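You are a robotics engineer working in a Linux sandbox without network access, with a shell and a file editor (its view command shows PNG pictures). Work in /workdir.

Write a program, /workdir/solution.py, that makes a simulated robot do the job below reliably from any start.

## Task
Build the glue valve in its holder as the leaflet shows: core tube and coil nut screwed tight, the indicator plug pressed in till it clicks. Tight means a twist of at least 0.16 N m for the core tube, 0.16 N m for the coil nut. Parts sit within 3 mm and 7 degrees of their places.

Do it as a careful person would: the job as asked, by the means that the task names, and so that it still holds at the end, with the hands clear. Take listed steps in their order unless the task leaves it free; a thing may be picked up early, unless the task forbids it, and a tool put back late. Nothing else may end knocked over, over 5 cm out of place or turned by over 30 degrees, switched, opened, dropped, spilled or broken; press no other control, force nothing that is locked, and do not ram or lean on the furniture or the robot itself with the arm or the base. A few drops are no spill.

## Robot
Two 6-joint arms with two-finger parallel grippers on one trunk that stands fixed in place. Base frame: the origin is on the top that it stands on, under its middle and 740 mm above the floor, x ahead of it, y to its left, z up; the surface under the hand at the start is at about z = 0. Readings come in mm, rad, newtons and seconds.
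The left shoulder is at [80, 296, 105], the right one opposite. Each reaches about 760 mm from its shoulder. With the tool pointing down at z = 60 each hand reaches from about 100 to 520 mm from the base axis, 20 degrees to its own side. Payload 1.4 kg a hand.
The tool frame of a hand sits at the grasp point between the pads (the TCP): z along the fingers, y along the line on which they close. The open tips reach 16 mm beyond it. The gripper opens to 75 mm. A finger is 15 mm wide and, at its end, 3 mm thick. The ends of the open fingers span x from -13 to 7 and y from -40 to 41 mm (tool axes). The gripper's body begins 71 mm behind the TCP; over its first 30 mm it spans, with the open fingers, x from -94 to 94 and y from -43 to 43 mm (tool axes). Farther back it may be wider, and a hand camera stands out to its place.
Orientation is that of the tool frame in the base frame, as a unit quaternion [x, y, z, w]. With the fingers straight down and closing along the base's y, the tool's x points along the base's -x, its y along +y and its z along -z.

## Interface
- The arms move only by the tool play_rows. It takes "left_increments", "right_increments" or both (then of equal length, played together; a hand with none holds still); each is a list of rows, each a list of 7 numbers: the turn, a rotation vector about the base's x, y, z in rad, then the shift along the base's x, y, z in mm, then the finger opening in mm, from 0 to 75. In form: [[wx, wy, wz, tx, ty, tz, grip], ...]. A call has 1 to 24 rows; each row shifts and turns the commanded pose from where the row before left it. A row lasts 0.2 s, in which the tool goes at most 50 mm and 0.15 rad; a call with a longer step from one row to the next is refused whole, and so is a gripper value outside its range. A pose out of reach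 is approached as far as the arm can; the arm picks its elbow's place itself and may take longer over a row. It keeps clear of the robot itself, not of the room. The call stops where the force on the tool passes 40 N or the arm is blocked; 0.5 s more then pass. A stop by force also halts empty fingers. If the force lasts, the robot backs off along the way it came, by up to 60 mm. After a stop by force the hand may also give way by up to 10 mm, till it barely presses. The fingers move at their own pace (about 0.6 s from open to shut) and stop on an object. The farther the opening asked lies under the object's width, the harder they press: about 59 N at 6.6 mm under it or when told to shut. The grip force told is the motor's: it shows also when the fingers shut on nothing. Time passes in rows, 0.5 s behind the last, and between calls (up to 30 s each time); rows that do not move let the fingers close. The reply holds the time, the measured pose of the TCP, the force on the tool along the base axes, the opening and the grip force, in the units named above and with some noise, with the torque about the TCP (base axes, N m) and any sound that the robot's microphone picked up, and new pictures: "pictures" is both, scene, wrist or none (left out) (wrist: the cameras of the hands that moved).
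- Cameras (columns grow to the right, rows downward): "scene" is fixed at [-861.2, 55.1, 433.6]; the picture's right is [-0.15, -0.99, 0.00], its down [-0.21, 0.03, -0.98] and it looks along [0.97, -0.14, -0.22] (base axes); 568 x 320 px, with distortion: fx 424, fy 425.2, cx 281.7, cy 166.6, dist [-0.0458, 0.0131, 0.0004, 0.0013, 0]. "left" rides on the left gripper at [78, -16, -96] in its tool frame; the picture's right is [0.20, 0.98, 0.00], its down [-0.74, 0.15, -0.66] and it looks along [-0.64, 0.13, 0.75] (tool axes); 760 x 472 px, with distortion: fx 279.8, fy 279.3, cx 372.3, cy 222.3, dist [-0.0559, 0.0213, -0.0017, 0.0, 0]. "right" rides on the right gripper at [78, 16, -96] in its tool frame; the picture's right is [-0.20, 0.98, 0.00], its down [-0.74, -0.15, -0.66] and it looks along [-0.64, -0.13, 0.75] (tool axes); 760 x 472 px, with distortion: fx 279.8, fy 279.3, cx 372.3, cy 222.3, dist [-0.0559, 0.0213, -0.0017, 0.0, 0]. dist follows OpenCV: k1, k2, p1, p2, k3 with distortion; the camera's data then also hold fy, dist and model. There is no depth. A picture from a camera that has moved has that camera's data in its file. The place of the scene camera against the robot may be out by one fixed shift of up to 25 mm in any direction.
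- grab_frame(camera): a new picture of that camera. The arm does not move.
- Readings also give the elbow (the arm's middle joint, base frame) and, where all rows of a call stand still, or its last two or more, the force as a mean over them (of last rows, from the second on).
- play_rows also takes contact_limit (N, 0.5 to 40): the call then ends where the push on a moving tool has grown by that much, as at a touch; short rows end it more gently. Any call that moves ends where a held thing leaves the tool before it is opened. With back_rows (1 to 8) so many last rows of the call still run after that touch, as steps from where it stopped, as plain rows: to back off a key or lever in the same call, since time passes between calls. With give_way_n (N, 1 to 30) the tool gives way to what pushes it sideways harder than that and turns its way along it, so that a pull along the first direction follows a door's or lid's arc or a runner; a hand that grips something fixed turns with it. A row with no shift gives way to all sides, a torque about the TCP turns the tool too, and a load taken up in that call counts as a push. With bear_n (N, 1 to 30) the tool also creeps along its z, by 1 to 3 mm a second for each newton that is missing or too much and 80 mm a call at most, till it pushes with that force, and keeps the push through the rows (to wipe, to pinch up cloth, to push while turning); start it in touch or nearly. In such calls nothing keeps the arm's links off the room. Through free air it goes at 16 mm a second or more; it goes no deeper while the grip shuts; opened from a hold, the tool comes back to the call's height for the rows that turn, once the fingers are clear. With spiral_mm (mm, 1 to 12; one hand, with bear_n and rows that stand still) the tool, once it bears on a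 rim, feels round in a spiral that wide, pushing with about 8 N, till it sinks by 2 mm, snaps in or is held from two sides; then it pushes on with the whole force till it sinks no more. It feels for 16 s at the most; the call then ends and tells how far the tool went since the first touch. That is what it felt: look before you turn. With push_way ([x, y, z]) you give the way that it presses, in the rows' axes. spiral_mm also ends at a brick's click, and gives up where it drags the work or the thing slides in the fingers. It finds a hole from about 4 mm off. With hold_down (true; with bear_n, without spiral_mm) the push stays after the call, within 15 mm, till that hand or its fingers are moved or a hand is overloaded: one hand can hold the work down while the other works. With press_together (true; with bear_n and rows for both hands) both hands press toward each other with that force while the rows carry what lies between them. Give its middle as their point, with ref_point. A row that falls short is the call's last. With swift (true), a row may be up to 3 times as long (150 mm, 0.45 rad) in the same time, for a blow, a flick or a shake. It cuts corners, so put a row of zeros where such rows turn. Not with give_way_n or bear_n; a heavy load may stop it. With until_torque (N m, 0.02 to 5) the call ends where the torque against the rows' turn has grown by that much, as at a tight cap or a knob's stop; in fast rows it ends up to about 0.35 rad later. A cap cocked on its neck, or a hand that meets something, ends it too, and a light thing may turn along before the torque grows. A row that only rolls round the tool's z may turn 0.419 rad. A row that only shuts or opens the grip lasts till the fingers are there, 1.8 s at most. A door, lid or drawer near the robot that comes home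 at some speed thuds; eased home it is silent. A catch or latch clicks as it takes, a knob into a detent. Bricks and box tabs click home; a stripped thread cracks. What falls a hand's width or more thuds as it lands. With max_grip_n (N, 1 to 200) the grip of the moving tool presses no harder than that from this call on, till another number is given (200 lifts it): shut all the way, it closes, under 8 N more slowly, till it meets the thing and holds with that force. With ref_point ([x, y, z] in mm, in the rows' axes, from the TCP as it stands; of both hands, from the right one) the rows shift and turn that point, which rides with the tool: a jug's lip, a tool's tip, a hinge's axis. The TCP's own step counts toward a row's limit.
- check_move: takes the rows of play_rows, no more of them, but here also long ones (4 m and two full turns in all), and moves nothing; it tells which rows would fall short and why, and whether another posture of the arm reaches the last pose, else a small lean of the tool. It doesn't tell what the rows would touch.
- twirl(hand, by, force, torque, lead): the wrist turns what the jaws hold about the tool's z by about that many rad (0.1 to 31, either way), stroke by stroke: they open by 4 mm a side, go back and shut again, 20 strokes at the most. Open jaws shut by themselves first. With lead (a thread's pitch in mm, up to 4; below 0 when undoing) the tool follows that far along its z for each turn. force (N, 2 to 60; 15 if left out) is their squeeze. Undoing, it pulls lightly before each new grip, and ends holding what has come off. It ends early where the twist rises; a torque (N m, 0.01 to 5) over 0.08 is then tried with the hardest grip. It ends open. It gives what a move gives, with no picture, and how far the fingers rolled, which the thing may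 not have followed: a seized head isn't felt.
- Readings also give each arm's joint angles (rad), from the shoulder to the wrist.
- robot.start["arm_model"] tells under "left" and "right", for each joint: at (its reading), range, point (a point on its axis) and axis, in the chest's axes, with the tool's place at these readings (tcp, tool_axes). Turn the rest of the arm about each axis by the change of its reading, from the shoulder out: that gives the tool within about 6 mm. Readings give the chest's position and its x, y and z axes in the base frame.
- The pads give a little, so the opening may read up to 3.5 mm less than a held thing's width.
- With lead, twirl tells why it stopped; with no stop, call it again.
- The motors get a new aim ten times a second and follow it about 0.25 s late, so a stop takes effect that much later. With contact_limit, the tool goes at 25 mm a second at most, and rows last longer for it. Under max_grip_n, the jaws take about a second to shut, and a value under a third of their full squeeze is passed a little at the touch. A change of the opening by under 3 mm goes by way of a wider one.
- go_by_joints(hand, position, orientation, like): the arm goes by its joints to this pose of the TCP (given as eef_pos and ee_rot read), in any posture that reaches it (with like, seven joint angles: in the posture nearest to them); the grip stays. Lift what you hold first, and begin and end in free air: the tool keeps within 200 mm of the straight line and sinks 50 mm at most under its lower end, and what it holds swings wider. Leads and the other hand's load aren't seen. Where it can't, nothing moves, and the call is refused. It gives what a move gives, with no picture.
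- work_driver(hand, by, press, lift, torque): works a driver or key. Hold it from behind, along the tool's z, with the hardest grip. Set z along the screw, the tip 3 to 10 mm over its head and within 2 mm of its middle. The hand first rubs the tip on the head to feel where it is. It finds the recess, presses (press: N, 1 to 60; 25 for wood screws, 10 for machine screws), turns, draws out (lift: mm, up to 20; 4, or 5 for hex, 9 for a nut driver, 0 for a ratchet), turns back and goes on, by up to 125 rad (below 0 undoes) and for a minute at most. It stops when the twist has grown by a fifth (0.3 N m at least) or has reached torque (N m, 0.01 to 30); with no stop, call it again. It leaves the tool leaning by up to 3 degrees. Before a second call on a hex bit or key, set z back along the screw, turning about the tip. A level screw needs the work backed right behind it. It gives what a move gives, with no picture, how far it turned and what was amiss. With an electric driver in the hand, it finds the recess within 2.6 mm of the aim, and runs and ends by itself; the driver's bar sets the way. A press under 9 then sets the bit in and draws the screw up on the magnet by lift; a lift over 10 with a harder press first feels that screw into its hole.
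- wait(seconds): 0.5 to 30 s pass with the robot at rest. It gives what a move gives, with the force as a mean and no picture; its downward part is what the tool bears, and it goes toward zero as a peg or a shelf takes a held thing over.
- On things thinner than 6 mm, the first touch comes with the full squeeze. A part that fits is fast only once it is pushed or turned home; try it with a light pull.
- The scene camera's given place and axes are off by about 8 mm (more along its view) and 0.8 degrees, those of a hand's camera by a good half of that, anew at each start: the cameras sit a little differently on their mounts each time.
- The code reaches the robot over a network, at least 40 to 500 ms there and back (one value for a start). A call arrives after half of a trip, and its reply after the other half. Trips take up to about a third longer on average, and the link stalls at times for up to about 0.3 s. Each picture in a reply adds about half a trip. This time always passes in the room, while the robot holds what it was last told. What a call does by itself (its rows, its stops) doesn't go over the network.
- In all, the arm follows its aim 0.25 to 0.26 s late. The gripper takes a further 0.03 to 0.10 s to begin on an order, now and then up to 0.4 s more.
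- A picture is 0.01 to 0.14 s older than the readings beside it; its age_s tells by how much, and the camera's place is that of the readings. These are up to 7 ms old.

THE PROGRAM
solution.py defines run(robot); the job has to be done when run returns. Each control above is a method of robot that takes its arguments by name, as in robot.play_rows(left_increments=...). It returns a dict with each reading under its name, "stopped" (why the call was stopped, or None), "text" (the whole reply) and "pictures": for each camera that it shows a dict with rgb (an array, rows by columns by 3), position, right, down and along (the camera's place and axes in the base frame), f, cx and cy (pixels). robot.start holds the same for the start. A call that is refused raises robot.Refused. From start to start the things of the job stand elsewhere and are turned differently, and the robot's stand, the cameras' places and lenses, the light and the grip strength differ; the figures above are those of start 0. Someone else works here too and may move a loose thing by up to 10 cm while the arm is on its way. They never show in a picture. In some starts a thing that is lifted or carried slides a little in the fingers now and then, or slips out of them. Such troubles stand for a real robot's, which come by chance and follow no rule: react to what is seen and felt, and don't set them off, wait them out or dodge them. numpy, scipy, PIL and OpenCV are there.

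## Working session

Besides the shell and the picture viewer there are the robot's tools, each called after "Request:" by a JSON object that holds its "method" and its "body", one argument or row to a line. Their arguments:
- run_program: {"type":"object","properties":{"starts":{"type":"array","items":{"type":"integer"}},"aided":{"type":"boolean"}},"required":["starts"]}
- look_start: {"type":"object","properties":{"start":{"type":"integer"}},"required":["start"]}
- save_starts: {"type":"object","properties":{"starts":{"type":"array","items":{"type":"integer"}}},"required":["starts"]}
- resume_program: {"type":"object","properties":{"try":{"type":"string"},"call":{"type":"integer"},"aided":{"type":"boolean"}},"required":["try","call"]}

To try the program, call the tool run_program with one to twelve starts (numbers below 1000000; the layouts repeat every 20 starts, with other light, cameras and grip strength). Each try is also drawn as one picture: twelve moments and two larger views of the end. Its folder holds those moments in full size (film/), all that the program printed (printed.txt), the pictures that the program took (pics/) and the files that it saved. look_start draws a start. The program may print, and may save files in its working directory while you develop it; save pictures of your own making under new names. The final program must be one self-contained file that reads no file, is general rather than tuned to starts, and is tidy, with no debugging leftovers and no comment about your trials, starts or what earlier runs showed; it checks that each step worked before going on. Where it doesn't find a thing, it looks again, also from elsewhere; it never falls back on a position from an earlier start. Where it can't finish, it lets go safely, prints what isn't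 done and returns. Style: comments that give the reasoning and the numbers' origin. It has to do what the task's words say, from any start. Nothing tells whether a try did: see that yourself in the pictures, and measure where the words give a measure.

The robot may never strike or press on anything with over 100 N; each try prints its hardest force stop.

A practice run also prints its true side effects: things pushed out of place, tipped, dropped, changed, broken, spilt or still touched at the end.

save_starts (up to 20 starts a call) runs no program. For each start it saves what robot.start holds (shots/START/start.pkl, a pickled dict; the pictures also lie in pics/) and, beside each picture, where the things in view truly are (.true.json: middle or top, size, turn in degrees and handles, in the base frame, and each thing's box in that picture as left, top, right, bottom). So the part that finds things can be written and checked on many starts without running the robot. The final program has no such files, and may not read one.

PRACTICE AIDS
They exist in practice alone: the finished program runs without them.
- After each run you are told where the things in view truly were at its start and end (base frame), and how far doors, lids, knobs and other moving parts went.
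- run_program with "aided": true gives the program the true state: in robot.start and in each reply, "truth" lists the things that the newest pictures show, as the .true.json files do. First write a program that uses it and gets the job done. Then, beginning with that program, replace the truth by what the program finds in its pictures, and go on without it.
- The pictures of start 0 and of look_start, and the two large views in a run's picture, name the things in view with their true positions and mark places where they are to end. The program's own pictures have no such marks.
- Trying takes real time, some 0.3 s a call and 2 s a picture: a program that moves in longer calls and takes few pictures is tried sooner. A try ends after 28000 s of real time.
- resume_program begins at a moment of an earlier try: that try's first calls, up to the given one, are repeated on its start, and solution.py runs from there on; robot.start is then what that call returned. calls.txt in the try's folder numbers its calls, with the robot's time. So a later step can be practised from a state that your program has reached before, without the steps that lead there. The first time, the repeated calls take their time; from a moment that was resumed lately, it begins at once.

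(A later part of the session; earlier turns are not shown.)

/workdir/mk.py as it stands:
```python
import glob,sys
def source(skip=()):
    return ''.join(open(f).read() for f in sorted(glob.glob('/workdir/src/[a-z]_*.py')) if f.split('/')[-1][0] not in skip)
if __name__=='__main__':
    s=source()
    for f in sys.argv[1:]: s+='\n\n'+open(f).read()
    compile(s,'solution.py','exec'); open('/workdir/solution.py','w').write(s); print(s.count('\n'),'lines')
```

Request:
{"method": "resume_program", "body": {
  "try": "018_start1",
  "call": 293,
  "aided": true
}}

```text
start 1: the program ran to its end; ended at 552 s after 2 calls; force stops 0; side effects: none; picture: runs/019_start1/film.png
truly, at the start (base frame, mm): valve body middle [300.0, -29.0, 18.0], turned -7.0 degrees; brass nozzle middle [322.0, -193.0, 17.0], turned -150.0 degrees; armature needle middle [388.0, 204.0, 6.0], turned -157.0 degrees; return spring middle [444.0, -7.0, 33.0], turned -88.0 degrees; round coil middle [396.0, -423.0, 18.0], turned -64.0 degrees; core tube middle [267.0, 41.0, 33.0], turned 31.0 degrees; coil nut middle [270.0, -185.0, 8.0], turned -136.0 degrees; indicator plug middle [446.0, -51.0, 39.0], turned -88.0 degrees; leaflet middle [613.0, -111.0, 133.0], turned -93.0 degrees; shim carton middle [680.0, 250.0, 26.0], turned -90.0 degrees; valve parts block middle [443.0, 15.0, 15.0], turned -88.0 degrees
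truly, at the end (base frame, mm): valve body middle [375.0, -177.0, 44.0], turned -91.0 degrees; round coil middle [396.0, -423.0, 18.0], turned -64.0 degrees; core tube middle [375.0, -170.0, 87.0], turned -105.0 degrees; coil nut middle [270.0, -185.0, 8.0], turned -136.0 degrees; indicator plug middle [446.0, -51.0, 39.0], turned -88.0 degrees; valve parts block middle [443.0, 15.0, 15.0], turned -88.0 degrees; leaflet middle [613.0, -111.0, 133.0], turned -93.0 degrees; exchange valve middle [295.0, 720.0, 23.0], turned -90.0 degrees
Traceback (most recent call last):
  File "solution.py", line 1470, in run
    g.fingers(arm,42); g.follow(arm,arm.angles(np.array([tool(a,1) for a in np.linspace(y,100,int((100-y)/7)+1)[1:]]))); y=100; st('back'); g.settle(arm,tool(y),PAD,.7,1.5,1.5); g.fingers(arm,0,12); st('shut')
                       ~~~~~~~~^^^^^^^^^^^^^^^^^^^^^^^^^^^^^^^^^^^^^^^^^^^^^^^^^^^^^^^^^^^^^^^^^^^^^^^^^^^^^^^^^^^^^^^^
  File "solution.py", line 951, in follow
    return self.play(arm, aims + aims[-1:], **options)
           ~~~~~~~~~^^^^^^^^^^^^^^^^^^^^^^^^^^^^^^^^^^
  File "solution.py", line 1415, in play
    q,aim=arm.q.copy(),arm.aim.copy(); r=_play(g,arm,aims,**k); g.robot.log[-1]['play']=(arm.name,q,aim,np.array(aims),arm.q.copy(),g.held_by(arm),sys._getframe(1).f_code.co_name); return r
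                                         ~~~~~^^^^^^^^^^^^^^^^
  File "solution.py", line 931, in play
    self.call('play_rows', **{arm.name + '_increments': rows[first:first + 24]}, **options)
    ~~~~~~~~~^^^^^^^^^^^^^^^^^^^^^^^^^^^^^^^^^^^^^^^^^^^^^^^^^^^^^^^^^^^^^^^^^^^^^^^^^^^^^^
  File "solution.py", line 916, in call
    self.reply = getattr(self.robot, control)(**arguments)
                 ~~~~~~~~~~~~~~~~~~~~~~~~~~~~^^^^^^^^^^^^^
  File "solution.py", line 1333, in f
    rep=getattr(s._r,k)(**a); s.log.append(dict(call=k,args=a,rep=rep,h=a.get('camera'),tag=TAG[0]))
Refused: row 17 steps farther than a row can; nothing moved
calls 1 real 1 sim 551.6
```

```bash
cd /workdir; head -c -2300 runs/019_start1/printed.txt
```

```text
(no output)
```

```bash
cd /workdir; ls; cat b.sh; wc -l src/*.py dev/*.py
```

```text
b.sh
dev
ld.py
lib.py
m.sh
mk.py
mont.py
pics
runs
shapes.py
shots
solution.py
src
start0
t1.py
t10.py
t11.py
t2.py
t3.py
t4.py
t5.py
t6.py
t7.py
t8.py
t9.py
tab.py
u1.py
u10.py
u11.py
u12.py
u13.py
u14.py
u15.py
u16.py
u2.py
u3.py
u4.py
u5.py
u6.py
u7.py
u8.py
u9.py
v
cd /workdir; python3 mk.py dev/log.py dev/common.py dev/steps.py dev/${1:-e2}.py
   97 src/a_head.py
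  110 src/b_solids.py
   73 src/c_models.py
  127 src/d_view.py
   76 src/e_links.py
  141 src/f_belief.py
  179 src/g_world.py
   26 src/h_find.py
   65 src/i_room.py
  171 src/j_motion.py
  159 src/k_plan.py
  100 src/l_handle.py
   32 dev/base0.py
   67 dev/base1.py
   73 dev/common.py
   16 dev/e1.py
   15 dev/e2.py
  222 dev/geo.py
   33 dev/kin.py
   15 dev/log.py
   40 dev/steps.py
 1837 total
```

```bash
cd /workdir; cat src/a_head.py src/b_solids.py src/c_models.py
```

```text
"""Build the glue valve in its holder with two soft arms and their hand cameras.

Units are mm, rad and N; a pose is a 4 x 4 matrix; a small change of a pose is a
shift of its origin followed by a rotation vector (six numbers).
"""
import collections
import functools
import itertools

import cv2
import numpy as np
from scipy.spatial import ConvexHull

HANDS = ('right', 'left')
DEG = np.pi / 180
X, Y, Z = np.eye(3)


class Trouble(Exception):
    """A step did not work out; the text says what was seen or felt."""


# ---------------------------------------------------------------- poses

def skew(v):
    return np.cross(np.eye(3), np.asarray(v, float)[..., None, :])


def rot(v):
    """Rotation matrix of a rotation vector, or of a stack of them."""
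    K = skew(v)
    a = np.linalg.norm(v, axis=-1)[..., None, None]
    return np.eye(3) + np.sinc(a / np.pi) * K + np.sinc(a / 2 / np.pi) ** 2 / 2 * K @ K


def rotvec(T):
    return cv2.Rodrigues(np.ascontiguousarray(T[:3, :3]))[0].ravel()


def pose(p=(0, 0, 0), R=np.eye(3)):
    T = np.zeros(np.broadcast_shapes(np.shape(p)[:-1], R.shape[:-2]) + (4, 4))
    T[..., :3, :3], T[..., :3, 3], T[..., 3, 3] = R, p, 1
    return T


def turn(axis, degrees):
    return pose(R=rot(np.multiply.outer(np.radians(degrees), axis)))


def inv(T):
    return np.linalg.inv(T)


def apply(T, points):
    return np.asarray(points, float) @ T[:3, :3].T + T[:3, 3]


def norm(v):
    return np.linalg.norm(v, axis=-1)


def unit(v):
    return v / np.maximum(norm(v), 1e-12)[..., None]


def nudge(T, change):
    return pose(T[:3, 3] + change[:3], rot(change[3:]) @ T[:3, :3])


def change_to(T, start):
    """The change that nudges `start` to T."""
    return np.r_[T[:3, 3] - start[:3, 3], rotvec(T[:3, :3] @ start[:3, :3].T)]


def carry(lever):
    """Maps the change of a pose to that of a point fixed to it, `lever` away."""
    M = np.eye(6)
    M[:3, 3:] = -skew(lever)
    return M


def twice(T):
    """Turns both halves of a change by the rotation of T."""
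    return np.kron(np.eye(2), T[:3, :3])


def spread(mm, degrees):
    """Covariance of a pose from standard deviations (one number or three each)."""
    return np.diag(np.r_[np.ones(3) * mm, np.ones(3) * degrees * DEG] ** 2)


def heading(v):
    return np.degrees(np.arctan2(v[1], v[0]))


def angle_between(u, v):
    return np.degrees(np.arccos(np.clip(unit(u) @ unit(v), -1, 1)))


# ---------------------------------------------------------------- solids
# A model is a list of solids. Each solid tells the edges that an eye sees of it,
# where rays hit it, and how far points are from it.

class Lathe:
    """A turned solid: (radius, height) points, up the outside and then inward."""

    def __init__(self, paint, profile, T=np.eye(4), mute=()):
        self.paint, self.profile, self.T, self.back = paint, np.array(profile, float), T, inv(T)
        self.rings = [p for i, p in enumerate(self.profile) if p[0] > .5 and i not in mute]
        (r0, z0), (r1, z1) = self.profile[:-1].T, self.profile[1:].T
        self.bands = np.array([r0, z0, r1, z1])
        self.walls = self.bands[:, z1 > z0] if (z1 > z0).any() else self.bands
        r, z = r0.max(), self.profile[:, 1]
        self.corners = apply(T, list(itertools.product((-r, r), (-r, r), (z.min(), z.max()))))

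    def edges(self, eye, gap):
        eye = apply(self.back, eye)
        points, ways = [np.zeros((0, 3))], [np.zeros((0, 3))]
        for r, z in self.rings:
            a = np.linspace(0, 2 * np.pi, max(8, int(2 * np.pi * r / gap)), endpoint=False)
            points.append(np.c_[r * np.cos(a), r * np.sin(a), z + 0 * a])
            ways.append(np.c_[-np.sin(a), np.cos(a), 0 * a])
        for r0, z0, r1, z1 in self.walls.T:
            if z1 - z0 < .9:
                continue
            # A cone's outline lies where its tangent plane passes through the eye.
            c = (r0 + (r1 - r0) * (eye[2] - z0) / (z1 - z0)) / max(norm(eye[:2]), 1e-6)
            for a in np.arctan2(eye[1], eye[0]) + np.arccos(c) * np.array([1, -1]) if abs(c) < 1 else ():
                out = np.array([np.cos(a), np.sin(a), 0])
                add_line(points, ways, r0 * out + z0 * Z, r1 * out + z1 * Z, gap)
        return apply(self.T, np.vstack(points)), np.vstack(ways) @ self.T[:3, :3].T

    def hit(self, eye, rays):
        e, d = apply(self.back, eye), rays @ self.T[:3, :3]
        r0, z0, r1, z1 = self.bands[:, :, None]
        rise = np.where(z1 == z0, 1e-3, z1 - z0)
        slope = (r1 - r0) / rise
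        u, w = r0 + slope * (e[2] - z0), slope * d[:, 2]
        a, b, c = d[:, 0] ** 2 + d[:, 1] ** 2 - w * w, d[:, :2] @ e[:2] - u * w, e[:2] @ e[:2] - u * u
        with np.errstate(all='ignore'):
            t = (np.sqrt(b * b - a * c) * [[[1]], [[-1]]] - b) / a
            share = (e[2] + t * d[:, 2] - z0) / rise
            return np.where((share >= 0) & (share <= 1) & (t > 0), t, np.inf).min((0, 1))

    def distance(self, points):
        p = apply(self.back, points)
        r0, z0, r1, z1 = self.walls[:, :, None]
        aside, along = norm(p[:, :2]) - np.maximum(r0, r1), np.maximum(z0 - p[:, 2], p[:, 2] - z1)
        outside = np.hypot(np.maximum(aside, 0), np.maximum(along, 0))
        return (outside + np.minimum(np.maximum(aside, along), 0)).min(0)


class Hull:
    """A convex solid. `lines` is 'all', 'outline' or None: the edges that show."""

    def __init__(self, paint, corners, lines='all'):
        self.paint, self.corners, self.lines = paint, np.array(corners, float), lines
        hull = ConvexHull(self.corners)
        self.faces = hull.equations
        self.creases = sorted(
            (*sorted(np.delete(corner_ids, k)), f, g)
            for f, (corner_ids, beside) in enumerate(zip(hull.simplices, hull.neighbors))
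            for k, g in enumerate(beside) if g > f and self.faces[f, :3] @ self.faces[g, :3] < .9999)

    def edges(self, eye, gap):
        points, ways = [np.zeros((0, 3))], [np.zeros((0, 3))]
        front = self.faces @ np.r_[eye, 1] > 0
        for i, j, f, g in self.creases if self.lines else ():
            if front[f] != front[g] or front[f] and self.lines == 'all':
                add_line(points, ways, self.corners[i], self.corners[j], gap)
        return np.vstack(points), np.vstack(ways)

    def hit(self, eye, rays):
        rate = rays @ self.faces[:, :3].T
        t = -(self.faces @ np.r_[eye, 1]) / np.where(rate == 0, 1e-12, rate)
        enter, leave = np.where(rate < 0, t, -np.inf).max(1), np.where(rate >= 0, t, np.inf).min(1)
        return np.where((enter < leave) & (enter > 0), enter, np.inf)

    def distance(self, points):
        return (points @ self.faces[:, :3].T + self.faces[:, 3]).max(1)


def add_line(points, ways, a, b, gap):
    n = int(norm(b - a) / gap + .5)
    points.append(a + np.outer((np.arange(n) + .5) / max(n, 1), b - a))
    ways.append(np.tile(unit(b - a), (n, 1)))


def box(paint, x, y, z, lines='all'):
    return Hull(paint, list(itertools.product(x, y, z)), lines)


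def corners_of(model):
    return np.vstack([solid.corners for solid in model])


def first_hit(placed, eye, rays):
    """How far each ray gets among (model, pose) pairs."""
    reach = np.full(len(rays), np.inf)
    for model, T in placed:
        e, d = apply(inv(T), eye), rays @ T[:3, :3]
        corners = corners_of(model)
        middle = (corners.min(0) + corners.max(0)) / 2
        near = norm(np.cross(d, middle - e)) < norm(corners - middle).max()
        for solid in model if near.any() else ():
            reach[near] = np.minimum(reach[near], solid.hit(e, d[near]))
    return reach


# ---------------------------------------------------------------- the things' shapes
# Measured in close pictures. A part's origin is the middle of its lower end, z is its axis as
# it sits in the valve, and x points to the red inlet or the socket.

def holder_model(g=(62, 44, 27, 6.7, 24.5, 35.8, 18.9, 8.9, 52.2, 34.1, 7.1, 1.75, 6)):
    a, b, c, plate, floor, top, pocket, notch, bolt_x, bolt_y, washer, thick, hole = g
    model = [box('maroon', (-a, a), (-b, b), (0, plate)),
             box('steel', (-c, c), (-c, c), (plate, floor)),
             box('steel', (-c, -pocket), (-c, c), (floor, top)),
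             Lathe('steel', [(hole, floor + .1), (0, floor + .1)])]
    for s in (1, -1):
        model += [box('steel', (-pocket, c), (s * pocket, s * c), (floor, top)),
                  box('steel', (pocket, c), (s * notch, s * pocket), (floor, top))]
        for x in (bolt_x, -bolt_x):
            T = pose((x, s * bolt_y, plate))
            model += [Lathe('steel', [(washer, 0), (washer, thick), (0, thick)], T, mute=(0,)),
                      Lathe('steel', [(4.7, thick), (4.7, thick + 4), (0, thick + 4)], T, mute=(0, 1))]
    return model


PAD = np.array([2.3, 0, 10])        # the middle of a pad's end, in the tool frame


@functools.lru_cache(100)
def hand_model(opening):
    """The fingers, their rail and the motor, in the tool frame."""
    model = [box('black', (-72, -10), (-64, 64), (-84, -60), None),
             box('black', (-78, -8), (-43, 43), (-130, -84), None)]
    for s in (1, -1):
        tip = [(7.2, 3.2, 16.2), (7.2, -.2, 16.2), (-2.7, -.5, 13.8), (-2.7, 2.6, 13.8)]
        knee = [(7.4, 6.2, -8), (7.4, 0, -8), (-21.6, -.3, -8), (-21.6, 3, -8)]
        root = [(7.4, 26, -58), (7.4, 3.5, -58), (-62, 1.4, -58), (-62, 10, -58)]
        model += [Hull('black', (np.array(ends + knee) + Y * opening / 2) * [1, s, 1], 'outline')
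                  for ends in (tip, root)]
    return model


def along_x(height):
    return pose((0, 0, height)) @ turn(Y, 90)


def band(paint, radius, low, high):
    return Lathe(paint, [(radius + .05, low), (radius + .05, high)])


MODELS = {
    'holder': holder_model(),
    'body': [box('blue', (-18, 18), (-18, 18), (0, 26)),
             Lathe('steel', [(9.85, 26), (9.85, 35.7), (6.75, 35.7), (6.75, 26)], mute=(3,)),
             Lathe('brass', [(6.2, 18), (6.2, 28.8), (0, 28.8)], along_x(11)),
             Lathe('red', [(4.5, 28.8), (4.5, 33), (0, 33)], along_x(11))],
    'nozzle': [Lathe('brass', [(0, 0), (.85, 0), (3.6, 8.3), (3.6, 20.5), (6.45, 20.8), (6.45, 34), (3.85, 34), (0, 26)],
                     mute=(2, 3))],
    'needle': [Lathe('steel', [(0, 0), (.6, 0), (1.1, 2), (1.1, 14.3), (6.3, 14.8), (6.3, 40), (2.9, 40), (2.9, 48), (0, 48)],
                     mute=(2, 3)),
               band('black', 6.3, 30.1, 32.8)],
    'spring': [Lathe('steel', [(6, 0), (6, 18), (4.4, 18), (4.4, 0)], mute=(0, 3))],
    'tube': [Lathe('steel', [(0, 0), (14.7, 0), (14.7, 15), (8.9, 15), (8.9, 50), (3.8, 50), (3.8, 64.8), (0, 64.8)])],
    'coil': [Lathe('black', [(0, 0), (17.9, 0), (17.9, 35.8), (9.5, 35.8), (9.5, 0)], mute=(4,)),
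             band('yellow', 17.9, 27.6, 33.1), band('steel', 17.9, 2, 8.6),
             box('black', (14, 44.8), (-10.9, 10.9), (6.3, 26)),
             box('black', (24.8, 40.8), (-5.5, 5.5), (25, 26.05))],
    'nut': [Lathe('brass', [(0, 0), (10, 0), (10, 4), (13.5, 4.5), (13.5, 14.5), (12.3, 16), (4.3, 16), (4.3, 0)],
                  mute=(1, 2, 4, 7))],
    'plug': [box('cream', (-10.8, 10.8), (-8.9, 8.9), (9, 32.8)),
             Lathe('orange', [(3.2, 32.8), (3.2, 35), (0, 35)], mute=(1,)),
             box('black', (-7.5, 7.5), (-5, 5), (0, 9))],
    'rack': [box('black', (-90, 90), (-26, 26), (0, 30))],
    'leaflet': [Hull('paper', [(x, y, z) for x in (-210, 210) for y, z in ((-96, 0), (40, 265), (96, 0))])],
}
PARTS = ('body', 'nozzle', 'needle', 'spring', 'tube', 'coil', 'nut', 'plug')     # the leaflet's order
```

```bash
cd /workdir; cat src/d_view.py src/e_links.py src/f_belief.py
```

```text
# ---------------------------------------------------------------- pictures

class View:
    """A picture without lens distortion, and the pose T of its camera."""

    def __init__(self, picture, T):
        self.T = T
        self.K = np.array([[picture['f'], 0, picture['cx']],
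                           [0, picture.get('fy', picture['f']), picture['cy']], [0, 0, 1]])
        self.size = np.array(picture['rgb'].shape[1::-1])
        maps = cv2.initUndistortRectifyMap(self.K, np.array(picture.get('dist', np.zeros(5)), float), None,
                                           self.K, tuple(map(int, self.size)), cv2.CV_32FC1)
        self.rgb = cv2.remap(picture['rgb'], *maps, cv2.INTER_CUBIC, borderMode=cv2.BORDER_REPLICATE)
        lab = cv2.cvtColor(self.rgb.astype(np.float32) / 255, cv2.COLOR_RGB2Lab)
        self.lab = cv2.GaussianBlur(lab, (0, 0), .6)
        # Edge directions as doubled angles, so that both sides of a line agree; a step
        # of 3 Lab units a pixel, a little above the grain, counts half.
        gx, gy = (cv2.Sobel(self.lab, cv2.CV_32F, *d) / 8 for d in ((1, 0), (0, 1)))
        xx, xy, yy = (gx * gx).sum(2), (gx * gy).sum(2), (gy * gy).sum(2)
        self.grain = cv2.GaussianBlur(np.dstack([xx - yy, 2 * xy]) / (xx + yy + 9)[..., None], (0, 0), 1)

    @property
    def eye(self):
        return self.T[:3, 3]

    def pixels(self, points):
        c = (points - self.eye) @ self.T[:3, :3]
        return c[..., :2] / np.maximum(c[..., 2:], 1) * self.K.diagonal()[:2] + self.K[:2, 2]

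    def rays(self, uv):
        flat = (np.asarray(uv, float) - self.K[:2, 2]) / self.K.diagonal()[:2]
        return unit(np.concatenate([flat, np.ones_like(flat[..., :1])], -1)) @ self.T[:3, :3].T

    def at_height(self, uv, z):
        d = self.rays(uv)
        return self.eye + d * (z - self.eye[2]) / np.minimum(d[..., 2:], -1e-3)

    def shows(self, points, hiding=()):
        uv = self.pixels(points)
        ok = ((uv > 3) & (uv < self.size - 4)).all(1)
        sight = points[ok] - self.eye
        ok[ok] = first_hit(hiding, self.eye, unit(sight)) > norm(sight) - .4
        return ok

    def outline(self, model, T, hiding=(), spacing=3.):
        """Visible edge points of a model, their pixels, and the normals of the edges there."""
        gap = spacing * norm(self.eye - T[:3, 3]) / self.K[0, 0]
        points, ways = map(np.vstack, zip(*(solid.edges(apply(inv(T), self.eye), gap) for solid in model)))
        points, ways = apply(T, points), ways @ T[:3, :3].T
        ok = self.shows(points, [(model, T), *hiding])
        uv = self.pixels(points[ok])
        along = unit(self.pixels(points[ok] + .1 * ways[ok]) - uv)
        return points[ok], uv, along[:, ::-1] * [-1, 1]

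    def nearest_edges(self, uv, normals, reach):
        """Offset (pixels) and weight (0 to 1) of the best edge along each normal."""
        steps = np.arange(-reach - 1, reach + 1.01, .5)
        at = uv[:, None] + steps[:, None] * normals[:, None]
        along = normals[:, None, ::-1] * [1, -1]
        colour = sum(sample(self.lab, at + k * along) for k in (-1, 0, 1)) / 3
        slope = norm(colour[:, 2:] - colour[:, :-2])
        before, here, after = slope[:, :-2], slope[:, 1:-1], slope[:, 2:]
        peak = (here >= before) & (here > after)
        offset = steps[2:-2] + .25 * (before - after) / np.minimum(before - 2 * here + after, -1e-6)
        merit = np.where(peak, here / (here + 4) * np.exp(-.5 * (offset / (.6 * reach)) ** 2), 0)
        best = np.arange(len(uv)), merit.argmax(1)
        return offset[best] * peak[best], peak[best] * here[best] ** 2 / (here[best] ** 2 + 9)

    def sensitivity(self, points, normals, origin):
        """Pixels along the normals for each change of a pose at `origin`."""
        c = (points - self.eye) @ self.T[:3, :3]
        m = normals * self.K.diagonal()[:2]
        g = np.c_[m, -(m * c[:, :2]).sum(1) / c[:, 2]] / c[:, 2:] @ self.T[:3, :3].T
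        return np.c_[g, np.cross(points - origin, g)]

    def slide(self, model, T, cov, hiding=()):
        """Shift a model, as far as `cov` (3 x 3) allows, till it lies on edges. Gives pose and score."""
        points, uv, n = self.outline(model, T, hiding, 4.)
        if len(uv) < 8:
            return T, 0
        middle = points.mean(0)
        A = self.sensitivity(np.array([middle, middle]), np.eye(2), middle)[:, :3]
        S = A @ cov @ A.T + .3 * np.eye(2)
        shifts = np.mgrid[-45:46, -45:46].reshape(2, -1).T
        doubt = (shifts @ inv(S) * shifts).sum(1)
        shifts, doubt = shifts[doubt < 11], doubt[doubt < 11]
        grain = sample(self.grain, uv + shifts[:, None])
        score = (grain[..., 0] * (n[:, 0] ** 2 - n[:, 1] ** 2) + grain[..., 1] * 2 * n.prod(1)).mean(1) - doubt / 200
        return pose(cov @ A.T @ inv(S) @ shifts[score.argmax()]) @ T, score.max()


def sample(image, uv):
    uv = uv.astype(np.float32)
    return cv2.remap(image, uv[..., 0], uv[..., 1], cv2.INTER_LINEAR, borderMode=cv2.BORDER_REPLICATE)


class Fit:
    """A model laid on the edges of a picture, near a pose that is known to `cov`.

    quality is the share of its edges that were found. info and pull are the picture's own
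    part of the normal equations for the change from the expected pose.
    """

    def __init__(self, view, model, expected, cov, hiding=(), start=None, reaches=(5, 3.5, 2.5, 1.5, 1.5)):
        self.T = expected if start is None else start
        self.quality, self.count, self.surprise = 0, 0, 0
        prior = inv(cov + spread(.01, .01))
        for reach in reaches:
            points, uv, normals = view.outline(model, self.T, hiding)
            if len(uv) < 8:
                self.quality = 0
                return
            offset, weight = view.nearest_edges(uv, normals, reach)
            A = view.sensitivity(points, normals, self.T[:3, 3])
            so_far, step = change_to(self.T, expected), np.zeros(6)
            for _ in range(5):
                miss = offset - A @ step
                weighted = A.T * weight / (1 + (miss / (.35 * reach)) ** 2) ** 2
                self.info = weighted @ A
                step = np.linalg.solve(self.info + prior, weighted @ offset - prior @ so_far)
            self.T = nudge(self.T, step)
        change = change_to(self.T, expected)
        self.pull = (self.info + prior) @ change
        self.surprise = np.sqrt(change @ prior @ change)
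        self.quality, self.count = np.mean(weight * np.exp(-.5 * (miss / .6) ** 2)), len(uv)


# ---------------------------------------------------------------- kinematics

JOINTS = [0, 1, 3, 4, 5, 6]                 # of the seven readings, the third is no joint


class Links:
    """An arm as drawn: a swivel, three parallel hinges, a wrist swing and a roll.

    Its tool stands at Rz(q0) Ry(q1 + q2 + q3) Rx(q4) Rz(q5), and the last two axes meet, so
    both ways of the kinematics have a closed form. The methods take stacks of postures.
    """

    def __init__(self, model, chest):
        point, axis = np.array(model['point'])[JOINTS] + chest, np.array(model['axis'])[JOINTS]
        self.sense = np.where([1, 0, 0, 0, 1, 1], np.sign(axis[0, 2]), 1)   # one arm counts mirrored
        self.range = np.sort(self.posture(np.transpose(model['range'])), axis=0).T
        wrist = point[4] + axis[4] * (axis[4] @ (point[5] - point[4]))
        chain = np.array([*point[:4], wrist, np.array(model['tcp']) + chest])
        self.base = chain[0]
        frames = self.frames(self.posture(model['at']))[[0, 1, 2, 3, 5]]
        self.links = np.einsum('kji,kj->ki', frames, np.diff(chain, axis=0)) * [1, 0, 1]

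    def posture(self, readings):
        return (np.array(readings)[..., JOINTS] - [0, 0, 0, 0, np.pi / 2, 0]) * self.sense

    @staticmethod
    def frames(q):
        turns = rot(q[..., None] * [Z, Y, Y, Y, X, Z])
        return np.stack(list(itertools.accumulate(np.moveaxis(turns, -3, 0), np.matmul)), -3)

    def chain(self, q):
        """Tool pose; points on the six axes; the six axes."""
        R = self.frames(q)
        steps = (R[..., [0, 1, 2, 3, 5], :, :] @ self.links[..., None])[..., 0]
        points = self.base + np.cumsum(np.insert(steps, 0, 0, axis=-2), -2)
        axes = (R @ np.array([Z, Y, Y, Y, X, Z])[..., None])[..., 0]
        return pose(points[..., 5, :], R[..., 5, :, :]), points[..., [0, 1, 2, 3, 4, 4], :], axes

    def tool(self, q):
        return self.chain(q)[0]

    def jacobian(self, q):
        T, points, axes = self.chain(q)
        return np.vstack([np.cross(axes, T[:3, 3] - points).T, axes.T])

    def angles(self, T):
        """Joint angles (elbow up) for tool poses; NaN where the arm is too short."""
        wrist = T[..., :3, 3] - T[..., :3, :3] @ self.links[4] - self.base
        swivel = np.arctan2(wrist[..., 1], wrist[..., 0])
        M = rot(-swivel[..., None] * Z) @ T[..., :3, :3]
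        pitch = np.arctan2(M[..., 0, 2], M[..., 2, 2]) % (2 * np.pi)
        # In the arm's plane, as complex numbers z + i x, a hinge multiplies by exp(i q).
        post, upper, fore, palm = self.links[:4, 2] + 1j * self.links[:4, 0]
        span = wrist[..., 2] + 1j * norm(wrist[..., :2]) - post - palm * np.exp(1j * pitch)
        with np.errstate(invalid='ignore'):
            bend = np.arccos((abs(span) ** 2 - abs(upper) ** 2 - abs(fore) ** 2) / (2 * abs(upper * fore)))
        elbow = bend - np.angle(fore / upper)
        shoulder = np.angle(span * np.conj(upper + fore * np.exp(1j * elbow)))
        return np.stack([swivel, shoulder, elbow, pitch - shoulder - elbow,
                         -np.arcsin(M[..., 1, 2].clip(-1, 1)), np.arctan2(M[..., 1, 0], M[..., 1, 1])], -1)

    def slack(self, q):
        """Degrees to the nearest joint limit; negative where q is no solution."""
        room = np.minimum(q - self.range[:, 0], self.range[:, 1] - q).min(-1)
        return np.nan_to_num(room / DEG, nan=-90)

    def weight(self, q):
        """Torque of the arm's weight on each joint (N m), from rough masses of the links."""
        T, points, axes = self.chain(q)
        hand = T[..., :3, 3] + T[..., :3, :3] @ [-30, 0, -85]
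        middles = np.stack([*np.moveaxis(points[..., 1:5, :] + points[..., 2:, :], -2, 0) / 2, hand], -2)
        beyond = np.triu(np.ones((6, 6)))[:, 1:] * [1.3, 1., .45, .4, .75]
        lever = beyond @ middles - beyond.sum(1)[:, None] * points
        return (np.cross(lever, -9.81e-3 * Z) * axes).sum(-1)


# ---------------------------------------------------------------- what is known, and how well

class Belief:
    """One Kalman filter over the arms' errors, the cameras' mounts and the poses of all things.

    A frame is a pair: a pose, and its Jacobian by the filter's state.
    """

    def __init__(self, sizes):
        ends = np.cumsum(list(sizes.values()))
        self.rows = {key: slice(end - n, end) for (key, n), end in zip(sizes.items(), ends)}
        self.value = {}
        self.P = np.zeros((ends[-1], ends[-1]))

    def put(self, key, value, cov, tie=None):
        """Set a block anew; `tie` tells how it depends on the present state."""
        rows = self.rows[key]
        tie = np.zeros((len(cov), len(self.P))) if tie is None else tie
        cross = tie @ self.P
        self.P[rows], self.P[:, rows] = cross, cross.T
        self.P[rows, rows] = cross @ tie.T + cov
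        self.value[key] = value

    def loosen(self, key, cov):
        self.P[self.rows[key], self.rows[key]] += cov

    def fade(self, key, keep, cov):
        rows = self.rows[key]
        self.put(key, keep * self.value[key], cov, keep * np.eye(len(self.P))[rows])

    def ground(self):
        return np.eye(4), np.zeros((6, len(self.P)))

    def frame(self, key, parent):
        (T, G), local = parent, self.value[key]
        G = carry(T[:3, :3] @ local[:3, 3]) @ G
        G[:, self.rows[key]] += twice(T)
        return T @ local, G

    def cov(self, G):
        return G @ self.P @ G.T

    def learn(self, G, info, pull):
        """Take in a measurement of G x, given by its normal equations."""
        gain = self.P @ G.T @ inv(np.eye(len(G)) + info @ self.cov(G))
        step = gain @ pull
        self.P -= gain @ info @ G @ self.P
        self.P = (self.P + self.P.T) / 2
        for key, old in self.value.items():
            change = step[self.rows[key]]
            self.value[key] = nudge(old, change) if old.ndim == 2 else old + change


def against(frame, other):
    """Jacobian of one frame as it appears to another (in the base's axes)."""
    return frame[1] - carry(frame[0][:3, 3] - other[0][:3, 3]) @ other[1]


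# The links stand off the motors' readings by fixed offsets, by bending under their weight
# (degrees per N m), by play (degrees, behind the last movement) and by a rest that changes
# with the posture. Means and spreads were measured by looking at the holder from many sides.
ERRORS = np.r_[np.zeros(6), 0, .05, .15, .3, .7, 0, -.1, -.04, -.01, -.04, -.08, -.08] * DEG
ERRORS_SD = np.r_[np.full(6, 1.5), 0, .05, .08, .3, .4, 0, .04, .03, .03, .04, .04, .04] * DEG
REST_SD = np.array([.06, .06, .08, .15, .15, .15]) * DEG


class Arm:
    """An arm as it truly stands."""

    def __init__(self, name, start, belief):
        self.name, self.belief = name, belief
        self.links = Links(start['arm_model'][name], np.array(start['chest position']))
        self.q = self.links.posture(start[name + '_joint angles'])
        self.play = np.zeros(6)
        self.read(start)
        picture = start['pictures'][name]
        axes = np.array([picture['right'], picture['down'], picture['along']]).T
        given = pose(picture['position'], rot(rotvec(axes)))
        belief.put((name, 'errors'), ERRORS, np.diag(ERRORS_SD ** 2))
        belief.put((name, 'rest'), np.zeros(6), np.diag(REST_SD ** 2))
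        belief.put((name, 'foot'), pose(self.links.base), spread(.5, .1))
        belief.put((name, 'flange'), np.eye(4), spread(.7, .3))
        belief.put((name, 'camera'), inv(self.links.tool(self.q)) @ given, spread(5, .5))

    @staticmethod
    def blocks(name):
        return {(name, key): 18 if key == 'errors' else 6 for key in ('errors', 'rest', 'foot', 'flange', 'camera')}

    def read(self, reply):
        """Joint angles are told to 0.03 degrees, the tool's place to 0.1 mm: use both."""
        q = self.links.posture(reply[self.name + '_joint angles'])
        J = self.links.jacobian(q)[:3]
        miss = reply[self.name + '_eef_pos'] - self.links.tool(q)[:3, 3]
        q += J.T @ np.linalg.solve(J @ J.T + (.1 / .03 / DEG) ** 2 * np.eye(3), miss)
        moved, self.q = q - self.q, q
        self.play = np.clip(self.play + moved / (.1 * DEG), -1, 1)
        self.opening = reply[self.name + '_opening']
        if (self.name, 'rest') in self.belief.value:
            keep = np.exp(-norm(moved) / .6)
            jitter = np.minimum(.015 * DEG + .1 * abs(moved), .04 * DEG)
            self.belief.fade((self.name, 'rest'), keep, np.diag((1 - keep ** 2) * REST_SD ** 2 + jitter ** 2))

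    def causes(self, q, play):
        """What each of the 18 error numbers is multiplied by, as three rows of six."""
        return np.stack(np.broadcast_arrays(1., self.links.weight(q), play), -2)

    def error(self, q, play):
        errors, rest = (self.belief.value[self.name, key] for key in ('errors', 'rest'))
        return (self.causes(q, play) * errors.reshape(3, 6)).sum(-2) + rest

    def tool_frame(self, q=None, play=None):
        q, play = (self.q, self.play) if q is None else (q, play)
        true = q + self.error(q, play)
        foot, G = self.belief.frame((self.name, 'foot'), self.belief.ground())
        T = foot @ pose(-self.links.base) @ self.links.tool(true)
        G, J = carry(T[:3, 3] - foot[:3, 3]) @ G, self.links.jacobian(true)
        G[:, self.belief.rows[self.name, 'errors']] = np.tile(J, 3) * self.causes(q, play).ravel()
        G[:, self.belief.rows[self.name, 'rest']] = J
        return self.belief.frame((self.name, 'flange'), (T, G))

    def camera_frame(self, *stance):
        return self.belief.frame((self.name, 'camera'), self.tool_frame(*stance))

    @property
    def T(self):
        return self.tool_frame()[0]

    def tool(self, q):
        """True tool poses at these readings."""
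        foot, flange = (self.belief.value[self.name, key] for key in ('foot', 'flange'))
        return foot @ pose(-self.links.base) @ self.links.tool(q + self.error(q, self.play)) @ flange

    def angles(self, T):
        """The readings at which the tool truly has these poses."""
        foot, flange = (self.belief.value[self.name, key] for key in ('foot', 'flange'))
        q = true = self.links.angles(pose(self.links.base) @ inv(foot) @ T @ inv(flange))
        for _ in range(2):
            q = true - self.error(q, self.play)
        return q
```

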